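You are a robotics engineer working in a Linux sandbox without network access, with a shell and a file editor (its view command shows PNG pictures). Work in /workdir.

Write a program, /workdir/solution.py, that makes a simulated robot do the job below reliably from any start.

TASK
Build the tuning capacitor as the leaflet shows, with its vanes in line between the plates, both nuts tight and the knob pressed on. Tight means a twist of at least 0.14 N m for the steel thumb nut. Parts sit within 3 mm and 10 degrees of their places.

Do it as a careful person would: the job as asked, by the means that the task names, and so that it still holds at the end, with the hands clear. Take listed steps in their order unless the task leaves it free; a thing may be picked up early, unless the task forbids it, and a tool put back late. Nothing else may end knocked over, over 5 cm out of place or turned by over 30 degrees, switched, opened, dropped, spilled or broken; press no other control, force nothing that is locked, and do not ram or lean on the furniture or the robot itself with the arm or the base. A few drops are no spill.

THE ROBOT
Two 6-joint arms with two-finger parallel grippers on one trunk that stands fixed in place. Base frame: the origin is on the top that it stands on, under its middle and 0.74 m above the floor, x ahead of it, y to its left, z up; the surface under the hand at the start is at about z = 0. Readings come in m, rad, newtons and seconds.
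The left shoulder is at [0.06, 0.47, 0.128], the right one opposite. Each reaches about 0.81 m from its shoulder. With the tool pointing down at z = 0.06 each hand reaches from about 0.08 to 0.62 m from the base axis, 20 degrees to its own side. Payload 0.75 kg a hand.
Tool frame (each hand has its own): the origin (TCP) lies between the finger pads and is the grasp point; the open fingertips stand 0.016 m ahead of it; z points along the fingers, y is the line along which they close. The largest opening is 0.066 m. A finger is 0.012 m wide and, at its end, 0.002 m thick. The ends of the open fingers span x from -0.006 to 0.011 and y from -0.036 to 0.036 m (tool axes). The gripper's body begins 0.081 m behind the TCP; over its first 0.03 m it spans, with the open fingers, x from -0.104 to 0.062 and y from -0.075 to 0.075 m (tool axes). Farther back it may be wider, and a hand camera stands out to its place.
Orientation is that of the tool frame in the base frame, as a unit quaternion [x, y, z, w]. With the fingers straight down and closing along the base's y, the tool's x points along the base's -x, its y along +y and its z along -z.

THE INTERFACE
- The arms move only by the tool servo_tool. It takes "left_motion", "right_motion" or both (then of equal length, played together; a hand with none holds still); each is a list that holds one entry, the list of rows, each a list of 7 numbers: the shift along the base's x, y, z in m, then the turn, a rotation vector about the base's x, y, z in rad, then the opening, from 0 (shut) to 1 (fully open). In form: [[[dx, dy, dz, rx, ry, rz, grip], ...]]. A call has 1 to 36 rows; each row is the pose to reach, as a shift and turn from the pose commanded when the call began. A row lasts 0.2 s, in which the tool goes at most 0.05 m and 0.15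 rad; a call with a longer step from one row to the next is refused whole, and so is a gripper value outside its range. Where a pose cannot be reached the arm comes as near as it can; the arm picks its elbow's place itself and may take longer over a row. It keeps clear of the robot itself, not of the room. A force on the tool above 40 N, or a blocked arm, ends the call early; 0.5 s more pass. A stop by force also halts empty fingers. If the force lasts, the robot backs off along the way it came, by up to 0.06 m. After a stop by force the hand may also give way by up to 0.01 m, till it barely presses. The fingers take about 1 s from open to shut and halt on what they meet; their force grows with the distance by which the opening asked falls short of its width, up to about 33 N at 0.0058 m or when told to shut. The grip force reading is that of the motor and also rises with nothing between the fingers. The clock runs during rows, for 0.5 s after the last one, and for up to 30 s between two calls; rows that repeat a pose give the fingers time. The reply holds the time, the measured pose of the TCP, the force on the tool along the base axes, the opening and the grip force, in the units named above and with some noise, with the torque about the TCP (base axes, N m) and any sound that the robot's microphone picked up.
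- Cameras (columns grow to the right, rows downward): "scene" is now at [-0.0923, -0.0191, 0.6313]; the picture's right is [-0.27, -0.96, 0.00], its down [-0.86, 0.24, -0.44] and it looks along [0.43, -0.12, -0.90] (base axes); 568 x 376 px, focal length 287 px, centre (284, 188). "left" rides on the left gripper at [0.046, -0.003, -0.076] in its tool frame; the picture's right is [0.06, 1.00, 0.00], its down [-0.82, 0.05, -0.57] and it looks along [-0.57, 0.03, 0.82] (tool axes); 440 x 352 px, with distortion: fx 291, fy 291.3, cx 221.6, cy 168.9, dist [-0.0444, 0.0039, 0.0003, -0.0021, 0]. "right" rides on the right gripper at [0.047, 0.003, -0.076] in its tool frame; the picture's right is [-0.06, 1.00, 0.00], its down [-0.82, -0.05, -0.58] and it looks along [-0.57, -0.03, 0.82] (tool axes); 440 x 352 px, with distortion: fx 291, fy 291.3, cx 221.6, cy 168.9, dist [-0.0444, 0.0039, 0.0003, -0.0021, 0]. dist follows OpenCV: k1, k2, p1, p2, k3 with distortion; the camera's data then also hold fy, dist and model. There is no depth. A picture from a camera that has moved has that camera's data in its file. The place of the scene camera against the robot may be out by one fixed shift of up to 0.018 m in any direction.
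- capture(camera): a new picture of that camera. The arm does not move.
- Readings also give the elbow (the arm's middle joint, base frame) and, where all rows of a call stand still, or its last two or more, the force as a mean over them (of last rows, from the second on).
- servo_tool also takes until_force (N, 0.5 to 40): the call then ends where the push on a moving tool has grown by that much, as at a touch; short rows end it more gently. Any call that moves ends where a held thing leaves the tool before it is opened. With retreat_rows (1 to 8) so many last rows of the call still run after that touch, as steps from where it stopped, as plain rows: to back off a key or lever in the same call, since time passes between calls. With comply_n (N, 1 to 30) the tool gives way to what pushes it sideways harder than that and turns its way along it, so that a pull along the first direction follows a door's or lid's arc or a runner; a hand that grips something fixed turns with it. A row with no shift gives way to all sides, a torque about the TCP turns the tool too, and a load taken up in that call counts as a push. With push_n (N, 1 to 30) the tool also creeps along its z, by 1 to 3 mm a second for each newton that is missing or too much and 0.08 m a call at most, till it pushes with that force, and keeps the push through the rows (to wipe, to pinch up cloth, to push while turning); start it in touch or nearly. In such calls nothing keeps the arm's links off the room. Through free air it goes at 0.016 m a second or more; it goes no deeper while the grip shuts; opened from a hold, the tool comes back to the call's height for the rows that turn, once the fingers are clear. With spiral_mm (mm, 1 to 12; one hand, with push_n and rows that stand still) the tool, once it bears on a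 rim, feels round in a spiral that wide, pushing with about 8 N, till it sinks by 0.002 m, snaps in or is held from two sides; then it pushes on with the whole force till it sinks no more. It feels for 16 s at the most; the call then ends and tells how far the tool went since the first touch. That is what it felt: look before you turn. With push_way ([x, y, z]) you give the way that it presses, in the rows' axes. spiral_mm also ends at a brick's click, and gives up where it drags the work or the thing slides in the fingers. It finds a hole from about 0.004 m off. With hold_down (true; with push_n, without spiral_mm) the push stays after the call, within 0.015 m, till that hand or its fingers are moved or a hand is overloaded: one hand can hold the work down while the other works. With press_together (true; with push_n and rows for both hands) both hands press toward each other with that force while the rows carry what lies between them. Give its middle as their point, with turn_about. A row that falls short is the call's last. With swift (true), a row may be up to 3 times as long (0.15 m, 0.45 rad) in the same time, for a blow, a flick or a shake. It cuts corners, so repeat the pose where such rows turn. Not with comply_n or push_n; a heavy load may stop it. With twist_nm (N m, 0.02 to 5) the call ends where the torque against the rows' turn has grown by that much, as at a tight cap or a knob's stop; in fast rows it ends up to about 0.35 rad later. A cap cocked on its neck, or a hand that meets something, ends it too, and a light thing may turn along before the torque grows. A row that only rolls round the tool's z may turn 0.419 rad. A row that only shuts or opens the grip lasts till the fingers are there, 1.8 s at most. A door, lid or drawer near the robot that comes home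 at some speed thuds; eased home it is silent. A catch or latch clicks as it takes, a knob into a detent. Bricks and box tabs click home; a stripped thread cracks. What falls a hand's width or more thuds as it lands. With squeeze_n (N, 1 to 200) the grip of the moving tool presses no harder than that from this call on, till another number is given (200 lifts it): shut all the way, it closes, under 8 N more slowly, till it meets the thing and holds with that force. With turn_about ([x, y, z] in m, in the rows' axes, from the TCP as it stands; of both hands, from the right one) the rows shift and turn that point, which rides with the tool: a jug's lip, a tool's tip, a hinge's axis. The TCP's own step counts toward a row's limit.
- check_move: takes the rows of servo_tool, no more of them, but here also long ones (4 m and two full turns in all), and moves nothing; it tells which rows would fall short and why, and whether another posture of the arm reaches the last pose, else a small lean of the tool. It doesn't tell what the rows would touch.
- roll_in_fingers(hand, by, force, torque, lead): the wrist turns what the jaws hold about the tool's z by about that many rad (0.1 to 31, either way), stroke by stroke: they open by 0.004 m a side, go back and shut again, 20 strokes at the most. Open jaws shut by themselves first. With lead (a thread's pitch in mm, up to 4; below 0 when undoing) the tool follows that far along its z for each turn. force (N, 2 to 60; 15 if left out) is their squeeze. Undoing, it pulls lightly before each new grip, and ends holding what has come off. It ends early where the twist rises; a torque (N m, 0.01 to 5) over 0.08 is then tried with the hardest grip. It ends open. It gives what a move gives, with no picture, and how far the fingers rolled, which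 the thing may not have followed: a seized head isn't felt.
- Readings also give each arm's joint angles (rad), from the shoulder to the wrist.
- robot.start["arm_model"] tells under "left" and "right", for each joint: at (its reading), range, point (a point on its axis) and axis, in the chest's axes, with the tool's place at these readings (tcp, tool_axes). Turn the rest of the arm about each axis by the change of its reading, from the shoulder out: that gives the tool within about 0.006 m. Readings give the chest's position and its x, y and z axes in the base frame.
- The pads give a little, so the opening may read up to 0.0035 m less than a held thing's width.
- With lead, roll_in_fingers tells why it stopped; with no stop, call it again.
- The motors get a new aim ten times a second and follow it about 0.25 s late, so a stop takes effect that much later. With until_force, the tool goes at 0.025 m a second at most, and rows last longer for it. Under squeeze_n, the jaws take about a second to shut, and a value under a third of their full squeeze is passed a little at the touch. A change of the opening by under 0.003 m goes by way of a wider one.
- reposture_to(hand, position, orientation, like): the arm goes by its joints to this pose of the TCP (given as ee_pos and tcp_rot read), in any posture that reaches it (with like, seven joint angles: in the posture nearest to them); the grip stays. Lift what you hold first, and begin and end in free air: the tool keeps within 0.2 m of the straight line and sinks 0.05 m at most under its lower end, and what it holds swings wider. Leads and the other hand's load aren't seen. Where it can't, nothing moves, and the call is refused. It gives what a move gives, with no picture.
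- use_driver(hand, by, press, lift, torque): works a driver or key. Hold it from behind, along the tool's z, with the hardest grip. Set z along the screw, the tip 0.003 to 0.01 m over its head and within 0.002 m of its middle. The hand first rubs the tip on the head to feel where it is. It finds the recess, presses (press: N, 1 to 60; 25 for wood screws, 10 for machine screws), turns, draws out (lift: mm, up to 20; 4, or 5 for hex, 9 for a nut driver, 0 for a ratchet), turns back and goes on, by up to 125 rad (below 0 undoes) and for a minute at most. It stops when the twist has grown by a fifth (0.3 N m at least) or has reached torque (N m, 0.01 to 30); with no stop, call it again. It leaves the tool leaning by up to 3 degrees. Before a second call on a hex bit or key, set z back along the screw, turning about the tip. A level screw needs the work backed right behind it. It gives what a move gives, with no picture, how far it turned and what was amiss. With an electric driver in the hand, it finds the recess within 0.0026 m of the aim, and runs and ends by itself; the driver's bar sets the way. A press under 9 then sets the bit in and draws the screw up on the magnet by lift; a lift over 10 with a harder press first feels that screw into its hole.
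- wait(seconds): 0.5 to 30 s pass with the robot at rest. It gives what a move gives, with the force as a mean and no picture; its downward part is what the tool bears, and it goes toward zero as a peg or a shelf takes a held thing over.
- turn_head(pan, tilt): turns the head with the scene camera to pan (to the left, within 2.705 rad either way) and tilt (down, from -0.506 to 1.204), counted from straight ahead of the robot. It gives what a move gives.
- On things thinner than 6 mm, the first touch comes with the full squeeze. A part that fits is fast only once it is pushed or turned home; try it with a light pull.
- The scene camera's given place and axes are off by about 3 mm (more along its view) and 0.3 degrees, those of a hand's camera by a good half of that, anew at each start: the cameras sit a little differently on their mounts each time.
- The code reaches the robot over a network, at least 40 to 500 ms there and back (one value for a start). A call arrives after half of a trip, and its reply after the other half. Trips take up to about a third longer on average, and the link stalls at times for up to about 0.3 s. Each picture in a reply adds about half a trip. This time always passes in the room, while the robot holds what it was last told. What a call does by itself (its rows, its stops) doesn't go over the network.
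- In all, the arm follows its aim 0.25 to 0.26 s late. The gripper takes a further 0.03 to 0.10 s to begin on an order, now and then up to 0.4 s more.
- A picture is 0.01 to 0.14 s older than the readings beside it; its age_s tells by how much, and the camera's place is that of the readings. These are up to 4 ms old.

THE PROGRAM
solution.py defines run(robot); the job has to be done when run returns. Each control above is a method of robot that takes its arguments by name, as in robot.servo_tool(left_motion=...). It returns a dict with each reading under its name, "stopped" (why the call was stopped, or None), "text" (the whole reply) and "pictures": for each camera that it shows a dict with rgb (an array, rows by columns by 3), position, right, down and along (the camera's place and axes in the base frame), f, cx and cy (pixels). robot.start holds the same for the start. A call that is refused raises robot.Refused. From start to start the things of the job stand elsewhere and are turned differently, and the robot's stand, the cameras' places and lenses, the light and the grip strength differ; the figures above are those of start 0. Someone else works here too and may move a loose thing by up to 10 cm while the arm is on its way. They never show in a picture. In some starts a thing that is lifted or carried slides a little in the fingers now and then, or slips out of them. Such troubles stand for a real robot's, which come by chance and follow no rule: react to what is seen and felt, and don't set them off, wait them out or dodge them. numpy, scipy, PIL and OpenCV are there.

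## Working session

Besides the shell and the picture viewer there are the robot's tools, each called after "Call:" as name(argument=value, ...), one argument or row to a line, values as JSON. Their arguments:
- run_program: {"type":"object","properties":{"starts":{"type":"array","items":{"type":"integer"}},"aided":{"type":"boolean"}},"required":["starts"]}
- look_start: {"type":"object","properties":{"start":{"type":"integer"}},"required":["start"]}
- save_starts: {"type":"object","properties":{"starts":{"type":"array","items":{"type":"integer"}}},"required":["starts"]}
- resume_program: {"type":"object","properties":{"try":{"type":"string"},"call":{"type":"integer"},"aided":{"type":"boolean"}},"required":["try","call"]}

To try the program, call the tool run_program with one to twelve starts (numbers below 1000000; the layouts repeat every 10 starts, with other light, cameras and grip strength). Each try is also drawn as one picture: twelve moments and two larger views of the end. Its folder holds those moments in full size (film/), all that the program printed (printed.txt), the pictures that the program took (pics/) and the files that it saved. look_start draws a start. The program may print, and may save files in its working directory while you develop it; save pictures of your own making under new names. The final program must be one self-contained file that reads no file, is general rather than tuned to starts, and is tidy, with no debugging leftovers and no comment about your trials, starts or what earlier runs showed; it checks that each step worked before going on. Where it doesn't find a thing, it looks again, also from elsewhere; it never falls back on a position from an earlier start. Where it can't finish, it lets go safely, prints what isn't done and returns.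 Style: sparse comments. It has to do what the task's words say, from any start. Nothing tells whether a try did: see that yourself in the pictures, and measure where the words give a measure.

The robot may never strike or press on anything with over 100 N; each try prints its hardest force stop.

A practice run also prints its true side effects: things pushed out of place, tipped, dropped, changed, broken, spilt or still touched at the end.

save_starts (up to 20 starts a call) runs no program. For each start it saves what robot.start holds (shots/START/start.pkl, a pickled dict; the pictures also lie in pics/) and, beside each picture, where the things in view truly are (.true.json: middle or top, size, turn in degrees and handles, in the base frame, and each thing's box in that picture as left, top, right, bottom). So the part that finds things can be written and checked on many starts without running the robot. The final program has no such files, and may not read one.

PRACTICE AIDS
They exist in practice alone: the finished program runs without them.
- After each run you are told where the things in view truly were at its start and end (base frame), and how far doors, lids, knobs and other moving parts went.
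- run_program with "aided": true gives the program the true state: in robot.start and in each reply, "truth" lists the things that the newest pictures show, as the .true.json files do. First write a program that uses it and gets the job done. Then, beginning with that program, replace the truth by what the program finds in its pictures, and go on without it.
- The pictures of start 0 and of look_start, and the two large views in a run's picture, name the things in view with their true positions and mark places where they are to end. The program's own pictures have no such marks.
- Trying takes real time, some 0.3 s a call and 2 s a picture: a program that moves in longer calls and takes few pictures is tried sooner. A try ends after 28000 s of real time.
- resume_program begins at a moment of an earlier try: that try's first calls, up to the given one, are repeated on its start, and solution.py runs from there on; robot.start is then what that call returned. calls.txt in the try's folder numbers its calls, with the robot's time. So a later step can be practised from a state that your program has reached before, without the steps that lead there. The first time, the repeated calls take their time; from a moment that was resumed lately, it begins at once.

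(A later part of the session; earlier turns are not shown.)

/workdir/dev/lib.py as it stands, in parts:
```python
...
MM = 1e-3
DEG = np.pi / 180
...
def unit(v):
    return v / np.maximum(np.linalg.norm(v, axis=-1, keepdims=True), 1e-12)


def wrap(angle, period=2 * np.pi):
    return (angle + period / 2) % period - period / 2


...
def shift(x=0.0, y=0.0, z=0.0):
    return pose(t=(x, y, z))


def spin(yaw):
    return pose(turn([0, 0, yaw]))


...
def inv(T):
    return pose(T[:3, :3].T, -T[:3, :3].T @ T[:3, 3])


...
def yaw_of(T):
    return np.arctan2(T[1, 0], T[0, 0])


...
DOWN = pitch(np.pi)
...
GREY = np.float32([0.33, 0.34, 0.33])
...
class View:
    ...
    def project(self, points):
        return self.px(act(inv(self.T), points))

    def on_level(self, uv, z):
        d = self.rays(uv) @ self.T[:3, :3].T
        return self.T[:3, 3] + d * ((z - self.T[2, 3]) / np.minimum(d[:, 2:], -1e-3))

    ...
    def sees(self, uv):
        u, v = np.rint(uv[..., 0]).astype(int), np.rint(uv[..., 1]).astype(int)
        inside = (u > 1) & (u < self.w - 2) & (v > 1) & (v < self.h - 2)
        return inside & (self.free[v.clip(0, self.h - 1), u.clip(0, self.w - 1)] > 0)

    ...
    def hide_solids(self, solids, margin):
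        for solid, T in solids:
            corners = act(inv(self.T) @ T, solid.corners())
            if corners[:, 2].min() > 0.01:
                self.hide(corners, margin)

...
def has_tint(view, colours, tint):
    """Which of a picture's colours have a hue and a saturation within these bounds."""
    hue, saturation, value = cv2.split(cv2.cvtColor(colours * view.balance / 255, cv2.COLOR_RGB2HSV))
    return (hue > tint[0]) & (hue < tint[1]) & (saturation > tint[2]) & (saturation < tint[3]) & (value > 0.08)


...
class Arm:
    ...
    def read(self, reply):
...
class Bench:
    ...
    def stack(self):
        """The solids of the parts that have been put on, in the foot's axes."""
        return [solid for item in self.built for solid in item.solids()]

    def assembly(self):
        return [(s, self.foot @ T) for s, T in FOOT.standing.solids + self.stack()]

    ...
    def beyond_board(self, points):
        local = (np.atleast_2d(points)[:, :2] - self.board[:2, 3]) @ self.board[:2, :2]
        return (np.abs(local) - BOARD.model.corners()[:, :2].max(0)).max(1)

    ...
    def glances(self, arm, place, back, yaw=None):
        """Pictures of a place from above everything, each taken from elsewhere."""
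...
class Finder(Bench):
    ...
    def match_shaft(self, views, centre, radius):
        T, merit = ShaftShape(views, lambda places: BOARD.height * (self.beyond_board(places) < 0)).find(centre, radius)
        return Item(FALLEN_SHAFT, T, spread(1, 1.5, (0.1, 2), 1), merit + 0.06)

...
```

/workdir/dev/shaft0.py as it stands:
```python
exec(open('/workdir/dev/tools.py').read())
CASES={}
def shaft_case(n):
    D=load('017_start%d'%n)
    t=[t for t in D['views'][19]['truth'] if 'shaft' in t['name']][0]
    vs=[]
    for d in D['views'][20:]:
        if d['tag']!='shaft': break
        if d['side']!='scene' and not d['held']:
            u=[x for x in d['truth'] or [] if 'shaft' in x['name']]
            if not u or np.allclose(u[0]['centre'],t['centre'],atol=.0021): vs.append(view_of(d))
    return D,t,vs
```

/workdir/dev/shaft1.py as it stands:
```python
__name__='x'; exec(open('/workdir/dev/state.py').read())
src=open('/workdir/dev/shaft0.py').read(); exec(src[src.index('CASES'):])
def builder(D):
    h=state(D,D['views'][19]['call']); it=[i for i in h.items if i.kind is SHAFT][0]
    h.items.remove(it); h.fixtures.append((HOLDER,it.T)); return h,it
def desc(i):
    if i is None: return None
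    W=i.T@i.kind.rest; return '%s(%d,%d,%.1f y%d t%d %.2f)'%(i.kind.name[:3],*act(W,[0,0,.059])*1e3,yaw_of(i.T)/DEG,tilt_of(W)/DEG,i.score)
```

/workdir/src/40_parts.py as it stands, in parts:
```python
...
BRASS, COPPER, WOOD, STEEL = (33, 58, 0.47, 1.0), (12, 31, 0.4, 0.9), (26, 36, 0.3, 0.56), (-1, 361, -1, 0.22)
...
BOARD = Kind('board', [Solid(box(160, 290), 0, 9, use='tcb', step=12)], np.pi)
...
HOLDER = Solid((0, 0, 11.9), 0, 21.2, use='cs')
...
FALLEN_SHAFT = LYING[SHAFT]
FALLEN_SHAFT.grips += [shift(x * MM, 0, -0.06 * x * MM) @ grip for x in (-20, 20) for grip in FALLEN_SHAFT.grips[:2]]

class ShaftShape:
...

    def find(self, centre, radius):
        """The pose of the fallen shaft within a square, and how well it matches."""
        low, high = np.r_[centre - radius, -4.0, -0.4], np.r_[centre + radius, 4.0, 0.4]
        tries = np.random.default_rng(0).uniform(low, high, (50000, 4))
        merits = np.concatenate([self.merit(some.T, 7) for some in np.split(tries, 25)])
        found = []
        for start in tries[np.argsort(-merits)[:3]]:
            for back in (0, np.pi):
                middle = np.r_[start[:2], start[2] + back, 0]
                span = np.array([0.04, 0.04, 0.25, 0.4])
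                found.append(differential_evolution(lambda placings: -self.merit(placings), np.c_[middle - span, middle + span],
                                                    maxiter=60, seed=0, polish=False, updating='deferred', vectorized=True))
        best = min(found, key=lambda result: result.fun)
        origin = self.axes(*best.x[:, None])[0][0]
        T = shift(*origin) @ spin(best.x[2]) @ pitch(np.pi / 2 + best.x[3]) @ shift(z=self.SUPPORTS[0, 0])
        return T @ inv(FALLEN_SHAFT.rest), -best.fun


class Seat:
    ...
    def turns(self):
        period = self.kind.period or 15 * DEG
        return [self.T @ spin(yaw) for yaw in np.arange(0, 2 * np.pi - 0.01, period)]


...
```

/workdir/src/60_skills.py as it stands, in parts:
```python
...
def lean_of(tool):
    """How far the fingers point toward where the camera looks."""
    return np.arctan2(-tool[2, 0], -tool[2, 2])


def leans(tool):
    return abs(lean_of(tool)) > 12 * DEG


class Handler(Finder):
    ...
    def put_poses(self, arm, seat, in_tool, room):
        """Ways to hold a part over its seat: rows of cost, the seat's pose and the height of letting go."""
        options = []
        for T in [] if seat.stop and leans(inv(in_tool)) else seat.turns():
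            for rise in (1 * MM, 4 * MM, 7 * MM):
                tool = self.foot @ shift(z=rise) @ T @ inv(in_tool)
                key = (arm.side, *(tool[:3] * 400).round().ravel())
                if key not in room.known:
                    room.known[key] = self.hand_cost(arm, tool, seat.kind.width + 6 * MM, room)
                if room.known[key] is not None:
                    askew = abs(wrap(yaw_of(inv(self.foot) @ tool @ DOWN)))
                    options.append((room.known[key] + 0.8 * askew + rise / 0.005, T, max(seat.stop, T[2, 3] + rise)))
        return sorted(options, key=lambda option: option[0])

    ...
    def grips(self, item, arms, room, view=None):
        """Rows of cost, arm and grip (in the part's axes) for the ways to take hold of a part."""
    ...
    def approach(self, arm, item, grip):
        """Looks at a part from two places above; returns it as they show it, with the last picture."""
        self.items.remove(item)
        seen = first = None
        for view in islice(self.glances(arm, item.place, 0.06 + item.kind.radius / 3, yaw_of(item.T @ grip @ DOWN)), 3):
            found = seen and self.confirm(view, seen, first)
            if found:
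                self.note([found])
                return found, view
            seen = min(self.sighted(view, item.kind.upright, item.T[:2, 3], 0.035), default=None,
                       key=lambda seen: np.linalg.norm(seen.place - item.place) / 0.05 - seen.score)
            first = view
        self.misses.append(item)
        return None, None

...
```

```bash
cd /workdir; for n in 20 21 25; do echo == $n; sed -n '/INJECT/,$p' runs/019_start$n/printed.txt | grep -E "INJECT|sighted|confirm|grasp|refine|RELAY|relayed|NOTE|^the |held" | sed 's/lying shaft/LS/g' | cut -c1-120 | head -42; done
```

```text
== 20
[49 132s] NOTE INJECT drop shaft [ 331.07 -197.03  151.08]
the shaft slipped out of the fingers
[56 145s] NOTE seek shaft [ 331.83 -195.61]
[59 180s]   sighted v20 LS(267,-184,12,0.75)
[63 187s]   sighted v21 LS(268,-182,10,0.84)
[66 192s]   confirm v22 0.44 z -619.4 LS(268,-183,11,0.86) tilt 3.3 
[67 192s]   grasp right LS(268,-183,11,0.86) yaw 73 lean -3
[70 200s]   refine v23 0.60 n148 [ 268.93 -182.16    7.86] by [  1.33  -0.61  -3.94   0.02 -32.56  -2.14]
[72 203s]   refine v24 0.54 n124 [ 268.77 -182.      7.59] by [ 0.12  0.2  -0.27 -0.06 -2.57  0.48]
[77 211s]   held v25 0.64 w7.1 at [-17.37  -0.1   20.82] by [ 0.18 -0.1  -0.03 -0.08 -5.93  5.5 ] in foot [  73.66 -114.
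[78 215s]   RELAY right LS lean 0
[87 237s]   relayed to [183.32  52.57   9.  ]
[92 248s]   sighted v26 LS(185,52,9,0.89)
[95 253s]   confirm v27 0.63 z 146.8 LS(184,52,9,0.88) tilt 0.8 
[96 253s]   grasp left LS(184,52,9,0.88) yaw 1 lean -36
[99 261s]   refine v28 0.63 n141 [183.74  52.06   5.2 ] by [-1.1  -0.43 -4.41  0.01 45.57  5.32]
[101 263s]   refine v29 0.51 n141 [183.48  52.06   5.08] by [-0.25  0.01 -0.14  0.01  3.68  0.54]
[109 277s]   held v30 0.67 w7.0 at [-0.67  0.24 21.42] by [   1.88    0.24   -0.04   -0.22 -110.79   -1.54] in foot [-13
[113 287s]   held v31 0.90 w7.0 at [56.97  0.06 54.54] by [ 1.22 -0.02 -2.55 -1.49 20.    0.7 ] in foot [-22.59  -0.97 1
[116 291s]   held v32 0.86 w7.0 at [56.99  0.06 54.54] by [ 0.02  0.01 -0.01  0.04 -0.35  0.17] in foot [ -8.44  27.78 1
[119 295s]   held v33 0.86 w7.0 at [57.    0.12 54.53] by [ 0.02  0.06 -0.01 -0.02 -0.16  0.87] in foot [-31.08  29.78 1
[124 307s]   held v35 0.90 w7.0 at [56.98  0.14 54.51] by [-0.02  0.02 -0.02 -0.24 -0.59  0.4 ] in foot [-19.44   0.19 1
[127 312s]   held v36 0.86 w7.0 at [56.99  0.18 54.5 ] by [ 0.    0.04 -0.01  0.1  -0.17  0.59] in foot [ -5.27  27.72 1
[130 316s]   held v37 0.83 w7.0 at [56.95  0.1  54.51] by [-0.04 -0.07  0.01  0.34  0.05 -0.73] in foot [-28.02  27.29 1
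the foot is not to be seen where it stood
[132 319s]   held v38 0.85 w7.0 at [56.95  0.09 54.51] by [-0.   -0.01 -0.   -0.03 -0.09 -0.23] in foot [-28.14  26.99 1
[139 338s] NOTE seek shaft [158.45 -39.55]
[142 369s]   sighted v40 LS(169,56,9,0.54)
[144 376s] NOTE seek shaft [195.59 -67.47]
[147 404s]   sighted v42 LS(157,34,32,0.54)
[151 414s]   sighted v43 LS(183,53,9,0.70)
[154 418s]   confirm v44 0.44 z -628.9 LS(184,53,9,0.66) tilt 0.1 
[156 427s]   grasp left LS(184,53,9,0.66) yaw 0 lean -35
[159 433s]   refine v45 0.66 n143 [185.26  52.29   5.52] by [ 1.23 -0.96 -3.59  0.04 70.26 21.81]
[161 436s]   refine v46 0.52 n141 [185.09  52.14   5.1 ] by [-0.14 -0.15 -0.44  0.07 -4.    1.4 ]
[168 448s]   held v47 0.72 w7.2 at [-0.29  0.2  21.33] by [   1.99    0.2    -0.06   -2.85 -135.35    3.11] in foot [-12
[172 457s]   held v48 0.85 w7.2 at [56.92  0.18 54.96] by [ 1.62 -0.22 -3.32  0.13 37.94 -3.35] in foot [-23.55  -1.21 1
[175 461s]   held v49 0.84 w7.2 at [56.94  0.17 54.91] by [ 0.02 -0.02 -0.06 -0.51 -1.31 -0.74] in foot [-66.12  20.42 1
[178 465s]   held v50 0.86 w7.2 at [56.94  0.08 54.94] by [ 0.   -0.08  0.03 -0.46  0.68 -1.74] in foot [ -9.75  26.89 1
[183 478s]   held v52 0.90 w7.2 at [56.91  0.16 54.89] by [-0.02  0.08 -0.04  0.26 -1.2   1.59] in foot [-19.47   0.34 1
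[186 483s]   held v53 0.91 w7.2 at [56.93  0.18 54.87] by [ 0.02  0.02 -0.02 -0.77 -0.19 -0.09] in foot [ -7.71  26.13 1
[189 487s]   held v54 0.86 w7.2 at [56.9   0.14 54.87] by [-0.03 -0.04  0.   -0.14 -0.02 -0.61] in foot [-28.09  26.99 1
== 21
[49 110s] NOTE INJECT drop shaft [ 332.77 -195.14  152.32]
the shaft slipped out of the fingers
[56 120s] NOTE seek shaft [ 333.16 -193.41]
[59 153s]   sighted v20 LS(329,-143,9,0.56)
[63 158s]   sighted v21 LS(330,-144,9,0.66)
[66 162s]   confirm v22 0.56 z -607.3 LS(331,-143,8,0.64) tilt 0.1 
[67 162s]   grasp right LS(331,-143,8,0.64) yaw 32 lean 0
[70 167s]   refine v23 0.56 n146 [ 330.76 -144.77    9.3 ] by [-0.66 -0.52  0.32  0.03  2.55  3.84]
[72 169s]   refine v24 0.56 n124 [ 331.06 -144.63    9.22] by [ 0.33 -0.04 -0.08  0.04 -4.54  0.94]
[76 173s]   held v25 0.66 w7.0 at [-18.53  -0.26  23.77] by [-0.75 -0.26  2.08  0.16 -5.49 -3.71] in foot [134.65 -79.32
[77 176s]   RELAY right LS lean 0
[84 189s]   relayed to [ 241.55 -222.55    9.  ]
[89 199s]   sighted v26 LS(250,-224,23,0.69)
[92 203s]   confirm v27 0.66 z 147.1 LS(248,-223,20,0.66) tilt 15.2 
[93 203s]   grasp right LS(248,-223,20,0.66) yaw 160 lean 30
[96 210s]   refine v28 0.45 n109 [ 247.51 -222.66   18.97] by [-1.56  0.3  -0.98 -0.01 30.45  1.01]
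[98 211s]   refine v29 0.36 n96 [ 247.51 -222.66   18.97] by [ 0.  0.  0. -0. -0.  0.]
[98 211s] NOTE grasp failed
[103 220s] NOTE seek shaft [ 223.37 -215.93]
[106 280s]   sighted v32 LS(242,-219,8,0.61)
[110 288s]   sighted v33 LS(252,-224,26,0.71)
[113 291s]   confirm v34 0.54 z -608.0 LS(250,-223,23,0.67) tilt 18.0 
[114 291s]   grasp right LS(250,-223,23,0.67) yaw 160 lean 27
[117 298s]   refine v35 0.45 n108 [ 249.44 -223.11   21.96] by [-1.6   0.32 -0.59 -0.01 30.21 -2.5 ]
[119 299s]   refine v36 0.44 n96 [ 248.3  -222.69   21.4 ] by [-1.31  0.   -0.2   0.   -2.4  -0.2 ]
[123 305s] NOTE grasp failed
[127 314s] NOTE seek shaft [ 263.37 -263.93]
[130 346s]   sighted v38 LS(367,-140,26,0.50)
[134 353s]   sighted v39
[137 356s]   sighted v40
[140 362s]   sighted v41
[142 367s] NOTE seek shaft [ 263.37 -131.93]
[145 400s]   sighted v43 LS(241,-221,9,0.70)
[149 408s]   sighted v44 LS(253,-225,28,0.71)
[152 412s]   confirm v45 0.54 z -601.9 LS(242,-221,31,0.67) tilt 25.8 
[153 412s]   grasp right LS(242,-221,31,0.67) yaw 159 lean 19
[156 419s]   refine v46 0.37 n107 [ 242.48 -221.28   31.77] by [0. 0. 0. 0. 0. 0.]
[156 419s] NOTE grasp failed
== 25
[51 109s] NOTE INJECT drop shaft [ 332.42 -187.93  151.94]
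the shaft slipped out of the fingers
[58 119s] NOTE seek shaft [ 332.73 -185.11]
[61 152s]   sighted v20 LS(328,-128,9,0.64)
[65 159s]   sighted v21 LS(319,-125,25,0.64)
[68 163s]   confirm v22 0.49 z -654.5 LS(330,-130,32,0.63) tilt 26.2 
[69 163s]   grasp right LS(330,-130,32,0.63) yaw -23 lean 19
[72 168s]   refine v23 0.53 n109 [ 330.88 -131.48   33.1 ] by [ -0.25   0.73   1.08  -0.02 -58.45 -15.12]
[74 170s]   refine v24 0.41 n98 [ 330.88 -131.48   33.1 ] by [ 0.  0.  0.  0. -0. -0.]
[74 170s] NOTE grasp failed
[79 178s] NOTE seek shaft [ 346.13 -135.52]
[82 234s]   sighted v27 LS(331,-129,9,0.67)
[86 242s]   sighted v28 LS(333,-132,14,0.76)
[89 245s]   confirm v29 0.70 z -574.9 LS(333,-131,15,0.76) tilt 7.8 
[89 245s] NOTE seek shaft [ 381.81 -125.9 ]
[92 253s]   sighted v30 LS(330,-129,9,0.74)
[96 260s]   sighted v31 LS(335,-132,18,0.78)
[99 264s]   confirm v32 0.70 z -576.3 LS(333,-131,15,0.78) tilt 7.6 
[99 264s] NOTE seek shaft [ 261.81 -125.9 ]
[102 271s]   sighted v33
```

```bash
cd /workdir; python3 - <<'EOF'
def sub(p,a,b):
    s=open(p).read(); assert s.count(a)==1,(p,a,s.count(a)); open(p,'w').write(s.replace(a,b))
p='src/40_parts.py'; s=open(p).read()
sub(p,s[s.index("FALLEN_SHAFT.grips +="):s.index("    def find(self")],'''FALLEN_SHAFT.grips += [FALLEN_SHAFT.rest @ shift(z=along * MM) @ spin(roll * DEG) @ inv(FALLEN_SHAFT.rest) @ grip
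                       for along in (0, -20, 20) for roll in (0, -16, 16) if along or roll
                       for grip in FALLEN_SHAFT.grips[:2]]


class ShaftShape:
    """Matches a fallen shaft as a patch of steel against its ground, since its highlights mislead edge fits.

    A placing is the x and y of the place where the fingers take it, its yaw, and how far its top end dips.
    """
    PROFILE = np.array([(-66, 3.8), (-45, 3.8), (-44, 8.9), (-35, 8.9), (-34, 4.9), (10, 4.9), (11, 3.6), (51, 3.6)]) * MM
    STATIONS = np.array([-66, -55, -44, -35, -22, -11, 0, 10, 24, 38, 51]) * MM

    def __init__(self, views, ground):
        self.views, self.ground = views, ground
        along, aside = (axis.ravel() * MM for axis in np.meshgrid(np.arange(-71, 57, 2), np.arange(-12, 12.1, 1.5)))
        out = np.abs(aside) - np.interp(along, *self.PROFILE.T, left=-MM, right=-MM)
        near = out < 5.2 * MM
        self.points, inside = np.c_[along, aside][near], out[near] < 0
        self.weights = np.where(inside, 1 / inside.sum(), -1 / (~inside).sum())
        self.maps = [self.steel(view) for view in views]

    def steel(self, view):
        """Steel is brighter than the board, and less yellow than the table."""
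        colours, grey = view.img * view.balance, (view.img @ GREY).clip(1)
        brighter = grey / (cv2.medianBlur(view.rgb, 61) @ GREY).clip(1)
        yellow = (colours[..., 0] - colours[..., 2]) / grey
        pixels = np.stack(np.meshgrid(np.arange(view.w), np.arange(view.h)), -1).reshape(-1, 2)
        on_board = self.ground(view.on_level(pixels, BOARD.height)).reshape(grey.shape) > 0
        table = np.median(np.r_[yellow[~on_board & (view.free > 0) & (yellow > 0.08) & (yellow < 0.3)], 0.15])
        share = np.where(on_board, (brighter - 0.92) / 0.2, (0.85 - yellow / table) / 0.4).clip(0, 1)
        return np.float32(np.where(view.free > 0, share * has_tint(view, view.img, STEEL), 0.3))

    def axes(self, x, y, yaw, dip):
        along = np.c_[np.cos(yaw) * np.cos(dip), np.sin(yaw) * np.cos(dip), -np.sin(dip)]
        line = np.c_[x, y, 0 * x][:, None] + self.STATIONS[:, None] * along[:, None]
        under = self.ground(line.reshape(-1, 3)).reshape(len(x), -1) + np.interp(self.STATIONS, *self.PROFILE.T)
        return np.c_[x, y, (under - line[..., 2]).max(1)], along

    def merit(self, placings, stride=1):
        """How well each placing covers steel and nothing else; of two alike, the one that lies lower wins."""
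        origin, along = self.axes(*placings)
        total = 0
        for view, steel in zip(self.views, self.maps):
            aside = unit(np.cross(along, origin - view.T[:3, 3]))
            uv = np.float32(view.project(origin[:, None] + self.points[::stride] @ np.stack([along, aside], 1)))
            total += cv2.remap(steel, uv, None, cv2.INTER_LINEAR, borderValue=0.3) @ self.weights[::stride] * stride
        return total / len(self.views) - 1.2 * (origin[:, 2] - 0.012 * along[:, 2] - 0.016)

''')
sub(p,"shift(z=self.SUPPORTS[0, 0])","shift(z=self.STATIONS[0])")
p='src/60_skills.py'
sub(p,"        for T in [] if seat.stop and leans(inv(in_tool)) else seat.turns():","        blind = lean_of(inv(in_tool)) > 30 * DEG\n        for T in [] if blind or seat.stop and leans(inv(in_tool)) else seat.turns():")
sub(p,'''        seen = first = None
        for view in islice(self.glances(arm, item.place, 0.06 + item.kind.radius / 3, yaw_of(item.T @ grip @ DOWN)), 3):
''','''        seen = first = None
        heading = yaw_of(item.T @ grip @ DOWN)
        if item.kind is FALLEN_SHAFT:
            toward = np.arctan2(*(item.place - arm.shoulder[:2])[::-1])
            heading = toward + wrap(heading + np.pi / 2 - toward, np.pi)
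        for view in islice(self.glances(arm, item.place, 0.06 + item.kind.radius / 3, heading), 3):
''')
EOF
sed -i "s/def shaft_case(n):/def shaft_case(n,run='017'):/; s/load('017_start%d'%n)/load(run+'_start%d'%n)/" dev/shaft0.py
cat > /tmp/s12.py <<'EOF'
exec(open('/workdir/dev/shaft1.py').read())
for a in sys.argv[1:]:
    run,n=a.split('_'); D,t,vs=shaft_case(int(n),run); h,it=builder(D); out='%s %s t%d:'%(a,np.int32(np.array(t['centre'])*1e3),t['tilt'])
    seen=[]; g=lambda xy: BOARD.height*(h.beyond_board(xy)<0)
    for v in vs[:5]:
        v.hide_solids(h.assembly()+[(s,T) for s,T in h.fixtures if s is not HOLDER],2)
        if not v.sees(v.project(np.array(t['centre']))): continue
        r=h.match_shaft([v],np.array(t['centre'][:2])+[-.03,.02],0.11); out+=' v%d'%v.id+desc(r)[3:]
        if not seen: cv2.imwrite('/tmp/f_%s.png'%a,np.hstack([v.rgb[...,::-1],np.uint8(255*ShaftShape([v],g).maps[0])[...,None].repeat(3,2)]))
        seen.append((v,r))
    if len(seen)>1:
        (p,i),(q,_)=sorted(seen,key=lambda s:-s[1].score)[:2]; out+='\n    C '+desc(h.match_shaft([p,q],i.T[:2,3],.03))
    print(out)
EOF
export OMP_NUM_THREADS=1; (python3 /tmp/s12.py 017_20 017_21 017_22 017_24 017_27 019_21 > /tmp/o1 2>&1 & python3 /tmp/s12.py 019_22 019_23 019_25 019_26 019_28 > /tmp/o2 2>&1; wait); cat /tmp/o1 /tmp/o2
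python3 - <<'EOF'
import cv2,numpy as np,os
fs=[f for f in ['/tmp/f_%s.png'%a for a in '017_20 017_21 019_22 019_23 019_26 019_28'.split()] if os.path.exists(f)]; print(fs)
ims=[cv2.resize(cv2.imread(f),None,fx=.8,fy=.8,interpolation=cv2.INTER_AREA) for f in fs]; ims+=[ims[0]*0]*(len(ims)%2)
cv2.imwrite('/tmp/m.png',np.vstack([np.hstack(ims[k:k+2]) for k in range(0,len(ims),2)]))
EOF
```

```text
017_20 [ 395 -235   13] t100: v20(382,-240,26.2 y-5 t112 0.55)
017_21 [ 405 -153    7] t93: v20(307,-105,35.4 y-76 t67 0.40)
017_22 [ 264 -192   24] t101: v20(267,-192,16.7 y-171 t92 0.62) v21(264,-196,25.1 y-175 t102 0.79) v22(263,-196,27.4 y-173 t104 0.54) v23(262,-193,16.2 y-172 t93 0.63) v25(271,-196,20.1 y-175 t97 0.83)
    C lyi(264,-196,25.1 y-175 t102 0.80)
017_24 [ 310 -171   31] t109: v20(309,-163,17.0 y159 t94 0.58) v22(284,-162,35.8 y165 t67 0.58) v23(319,-181,32.3 y130 t70 0.81)
    C lyi(302,-170,31.2 y150 t108 0.56)
017_27 [ 276 -179   16] t93: v20(277,-176,17.2 y-107 t94 0.70) v22(285,-149,23.2 y-116 t81 0.63) v23(271,-136,35.8 y100 t67 0.55) v24(299,-182,33.9 y9 t111 0.53)
    C lyi(277,-177,17.6 y-107 t94 0.64)
019_21 [ 319 -146   16] t93: v20(303,-167,35.8 y-140 t67 0.60) v21(300,-163,35.7 y-148 t67 0.67) v22(324,-147,16.3 y31 t93 0.63) v23(326,-147,16.3 y32 t93 0.65) v24(326,-147,16.2 y31 t93 0.59)
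    C lyi(325,-147,16.3 y31 t93 0.65)
019_22 [ 410 -253    7] t93: v20(411,-261,7.2 y-90 t93 0.72)
019_23 [ 379 -165   13] t100: v20(382,-167,13.2 y1 t99 0.61)
019_25 [ 334 -138   16] t93: v20(336,-131,16.3 y156 t93 0.74) v21(337,-133,16.4 y156 t93 0.74) v22(339,-134,21.6 y156 t84 0.71) v23(360,-144,17.9 y-22 t103 0.53) v24(358,-144,25.2 y158 t68 0.52)
    C lyi(336,-132,17.9 y156 t95 0.72)
019_26 [ 384 -110   13] t100: v20(344,-41,35.6 y-99 t67 0.39)
019_28 [ 393 -227    7] t93: v20(393,-224,7.5 y-94 t92 0.55) v21(393,-224,7.4 y-94 t93 0.62) v23(317,-107,35.1 y122 t112 0.52) v25(393,-225,7.3 y-94 t93 0.69)
    C lyi(393,-224,7.2 y-94 t93 0.65)
['/tmp/f_017_20.png', '/tmp/f_017_21.png', '/tmp/f_019_22.png', '/tmp/f_019_23.png', '/tmp/f_019_26.png', '/tmp/f_019_28.png']
```

View /tmp/m.png

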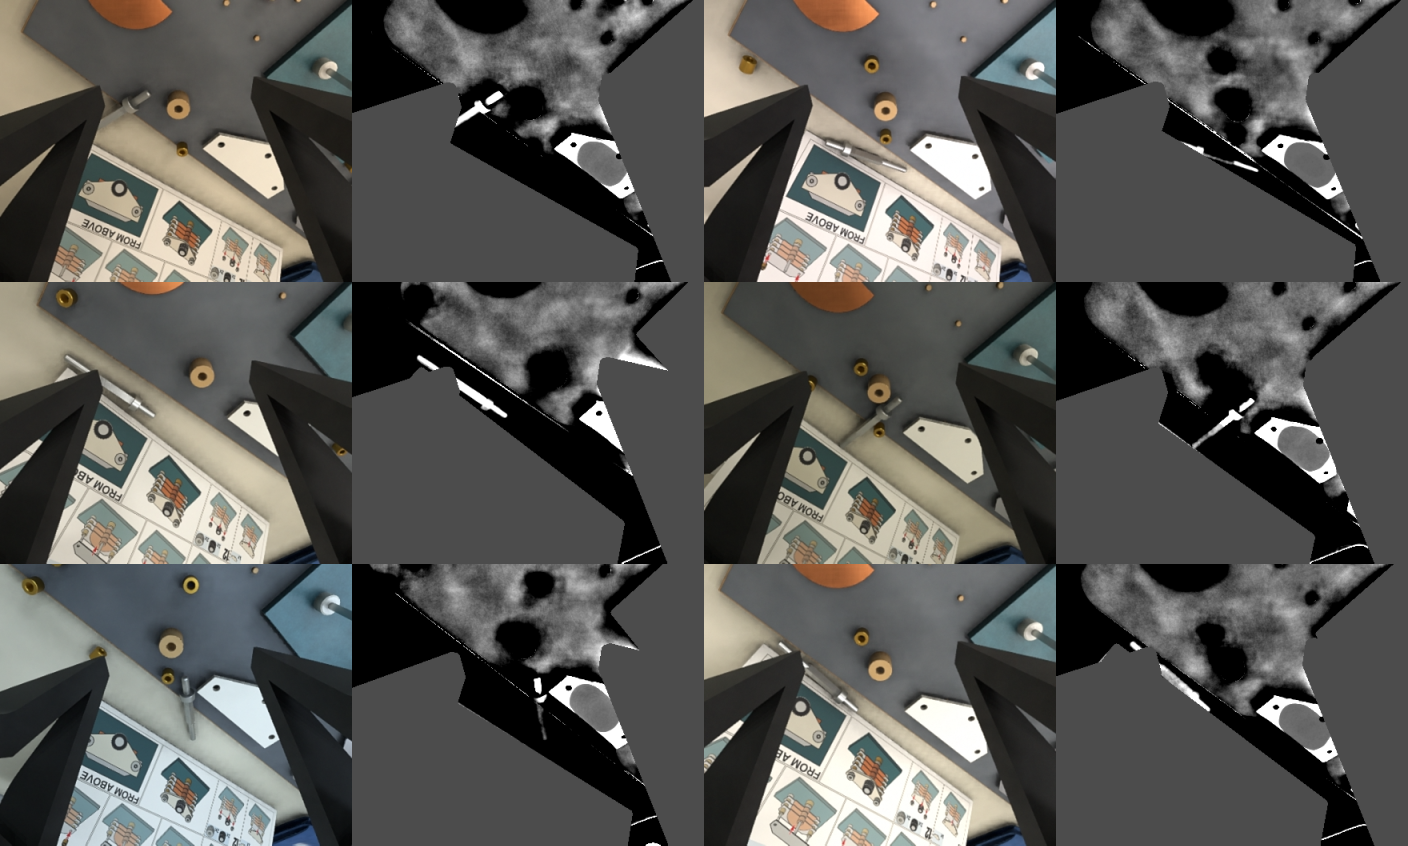

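```bash
cd /workdir; ls; ls src dev runs; wc -l src/*
```

```text
dev
pics
runs
shots
solution.py
src
start0
dev:
an1.py
an10.py
an11.py
an12.py
an13.py
an2.pkl
an2.py
an3.py
an4.py
an5.py
an6.py
an7.py
an8.py
an9.py
base0.py
build.py
drop.py
dry.py
events.py
exp1.py
exp2.py
exp3.py
exp4.py
exp5.py
exp6.py
exp7.py
exp_nut.py
full.py
geo1.py
geo2.pkl
geo2.py
geo3.py
geo4.py
heldcrops.py
heldseq.py
hooks.py
kin0.py
lib.py
mkres.py
mont.py
probe_body.py
shaft0.py
shaft1.py
show.py
state.py
t_all.py
t_shaft.py
tools.py
vis0.py

runs:
002_start1
003_start0
004_start0
004_start1
004_start3
004_start6
005_start0
005_start10
006_start0
006_start1
007_start0
007_start3
007_start6
007_start9
008_start0
008_start3
008_start6
009_start0
009_start1
009_start2
009_start3
009_start5
009_start6
009_start9
010_start0
010_start1
010_start2
010_start3
010_start4
010_start5
010_start6
010_start7
010_start8
010_start9
011_start0
011_start1
011_start2
011_start3
011_start4
011_start5
011_start6
011_start7
011_start8
011_start9
012_start2
013_start20
013_start21
013_start22
013_start23
013_start24
013_start25
013_start26
013_start27
013_start28
013_start29
013_start30
013_start31
014_start24
015_start24
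016_start29
017_start20
017_start21
017_start22
017_start23
017_start24
017_start25
017_start26
017_start27
017_start28
017_start29
018_start32
018_start33
018_start34
018_start35
018_start36
018_start37
018_start38
018_start39
018_start40
018_start41
018_start44
018_start46
019_start20
019_start21
019_start22
019_start23
019_start24
019_start25
019_start26
019_start27
019_start28
019_start29

src:
10_math.py
20_vision.py
30_arm.py
40_parts.py
50_world.py
60_skills.py
70_build.py
  103 src/10_math.py
  344 src/20_vision.py
  319 src/30_arm.py
  177 src/40_parts.py
  432 src/50_world.py
  324 src/60_skills.py
  287 src/70_build.py
 1986 total
```

```bash
cd /workdir; for f in src/*; do echo "== $f"; diff /tmp/src_018/$(basename $f) $f | wc -l; done; cat dev/build.py
```

```text
== src/10_math.py
2
== src/20_vision.py
0
== src/30_arm.py
0
== src/40_parts.py
71
== src/50_world.py
57
== src/60_skills.py
55
== src/70_build.py
0
import sys,glob
src=''.join(open(f).read() for f in sorted(glob.glob('/workdir/src/*.py')))
open('/workdir/dev/lib.py','w').write(src)
open('/workdir/solution.py','w').write(src+''.join('\n\n'+open(f).read() for f in sys.argv[1:]))
```

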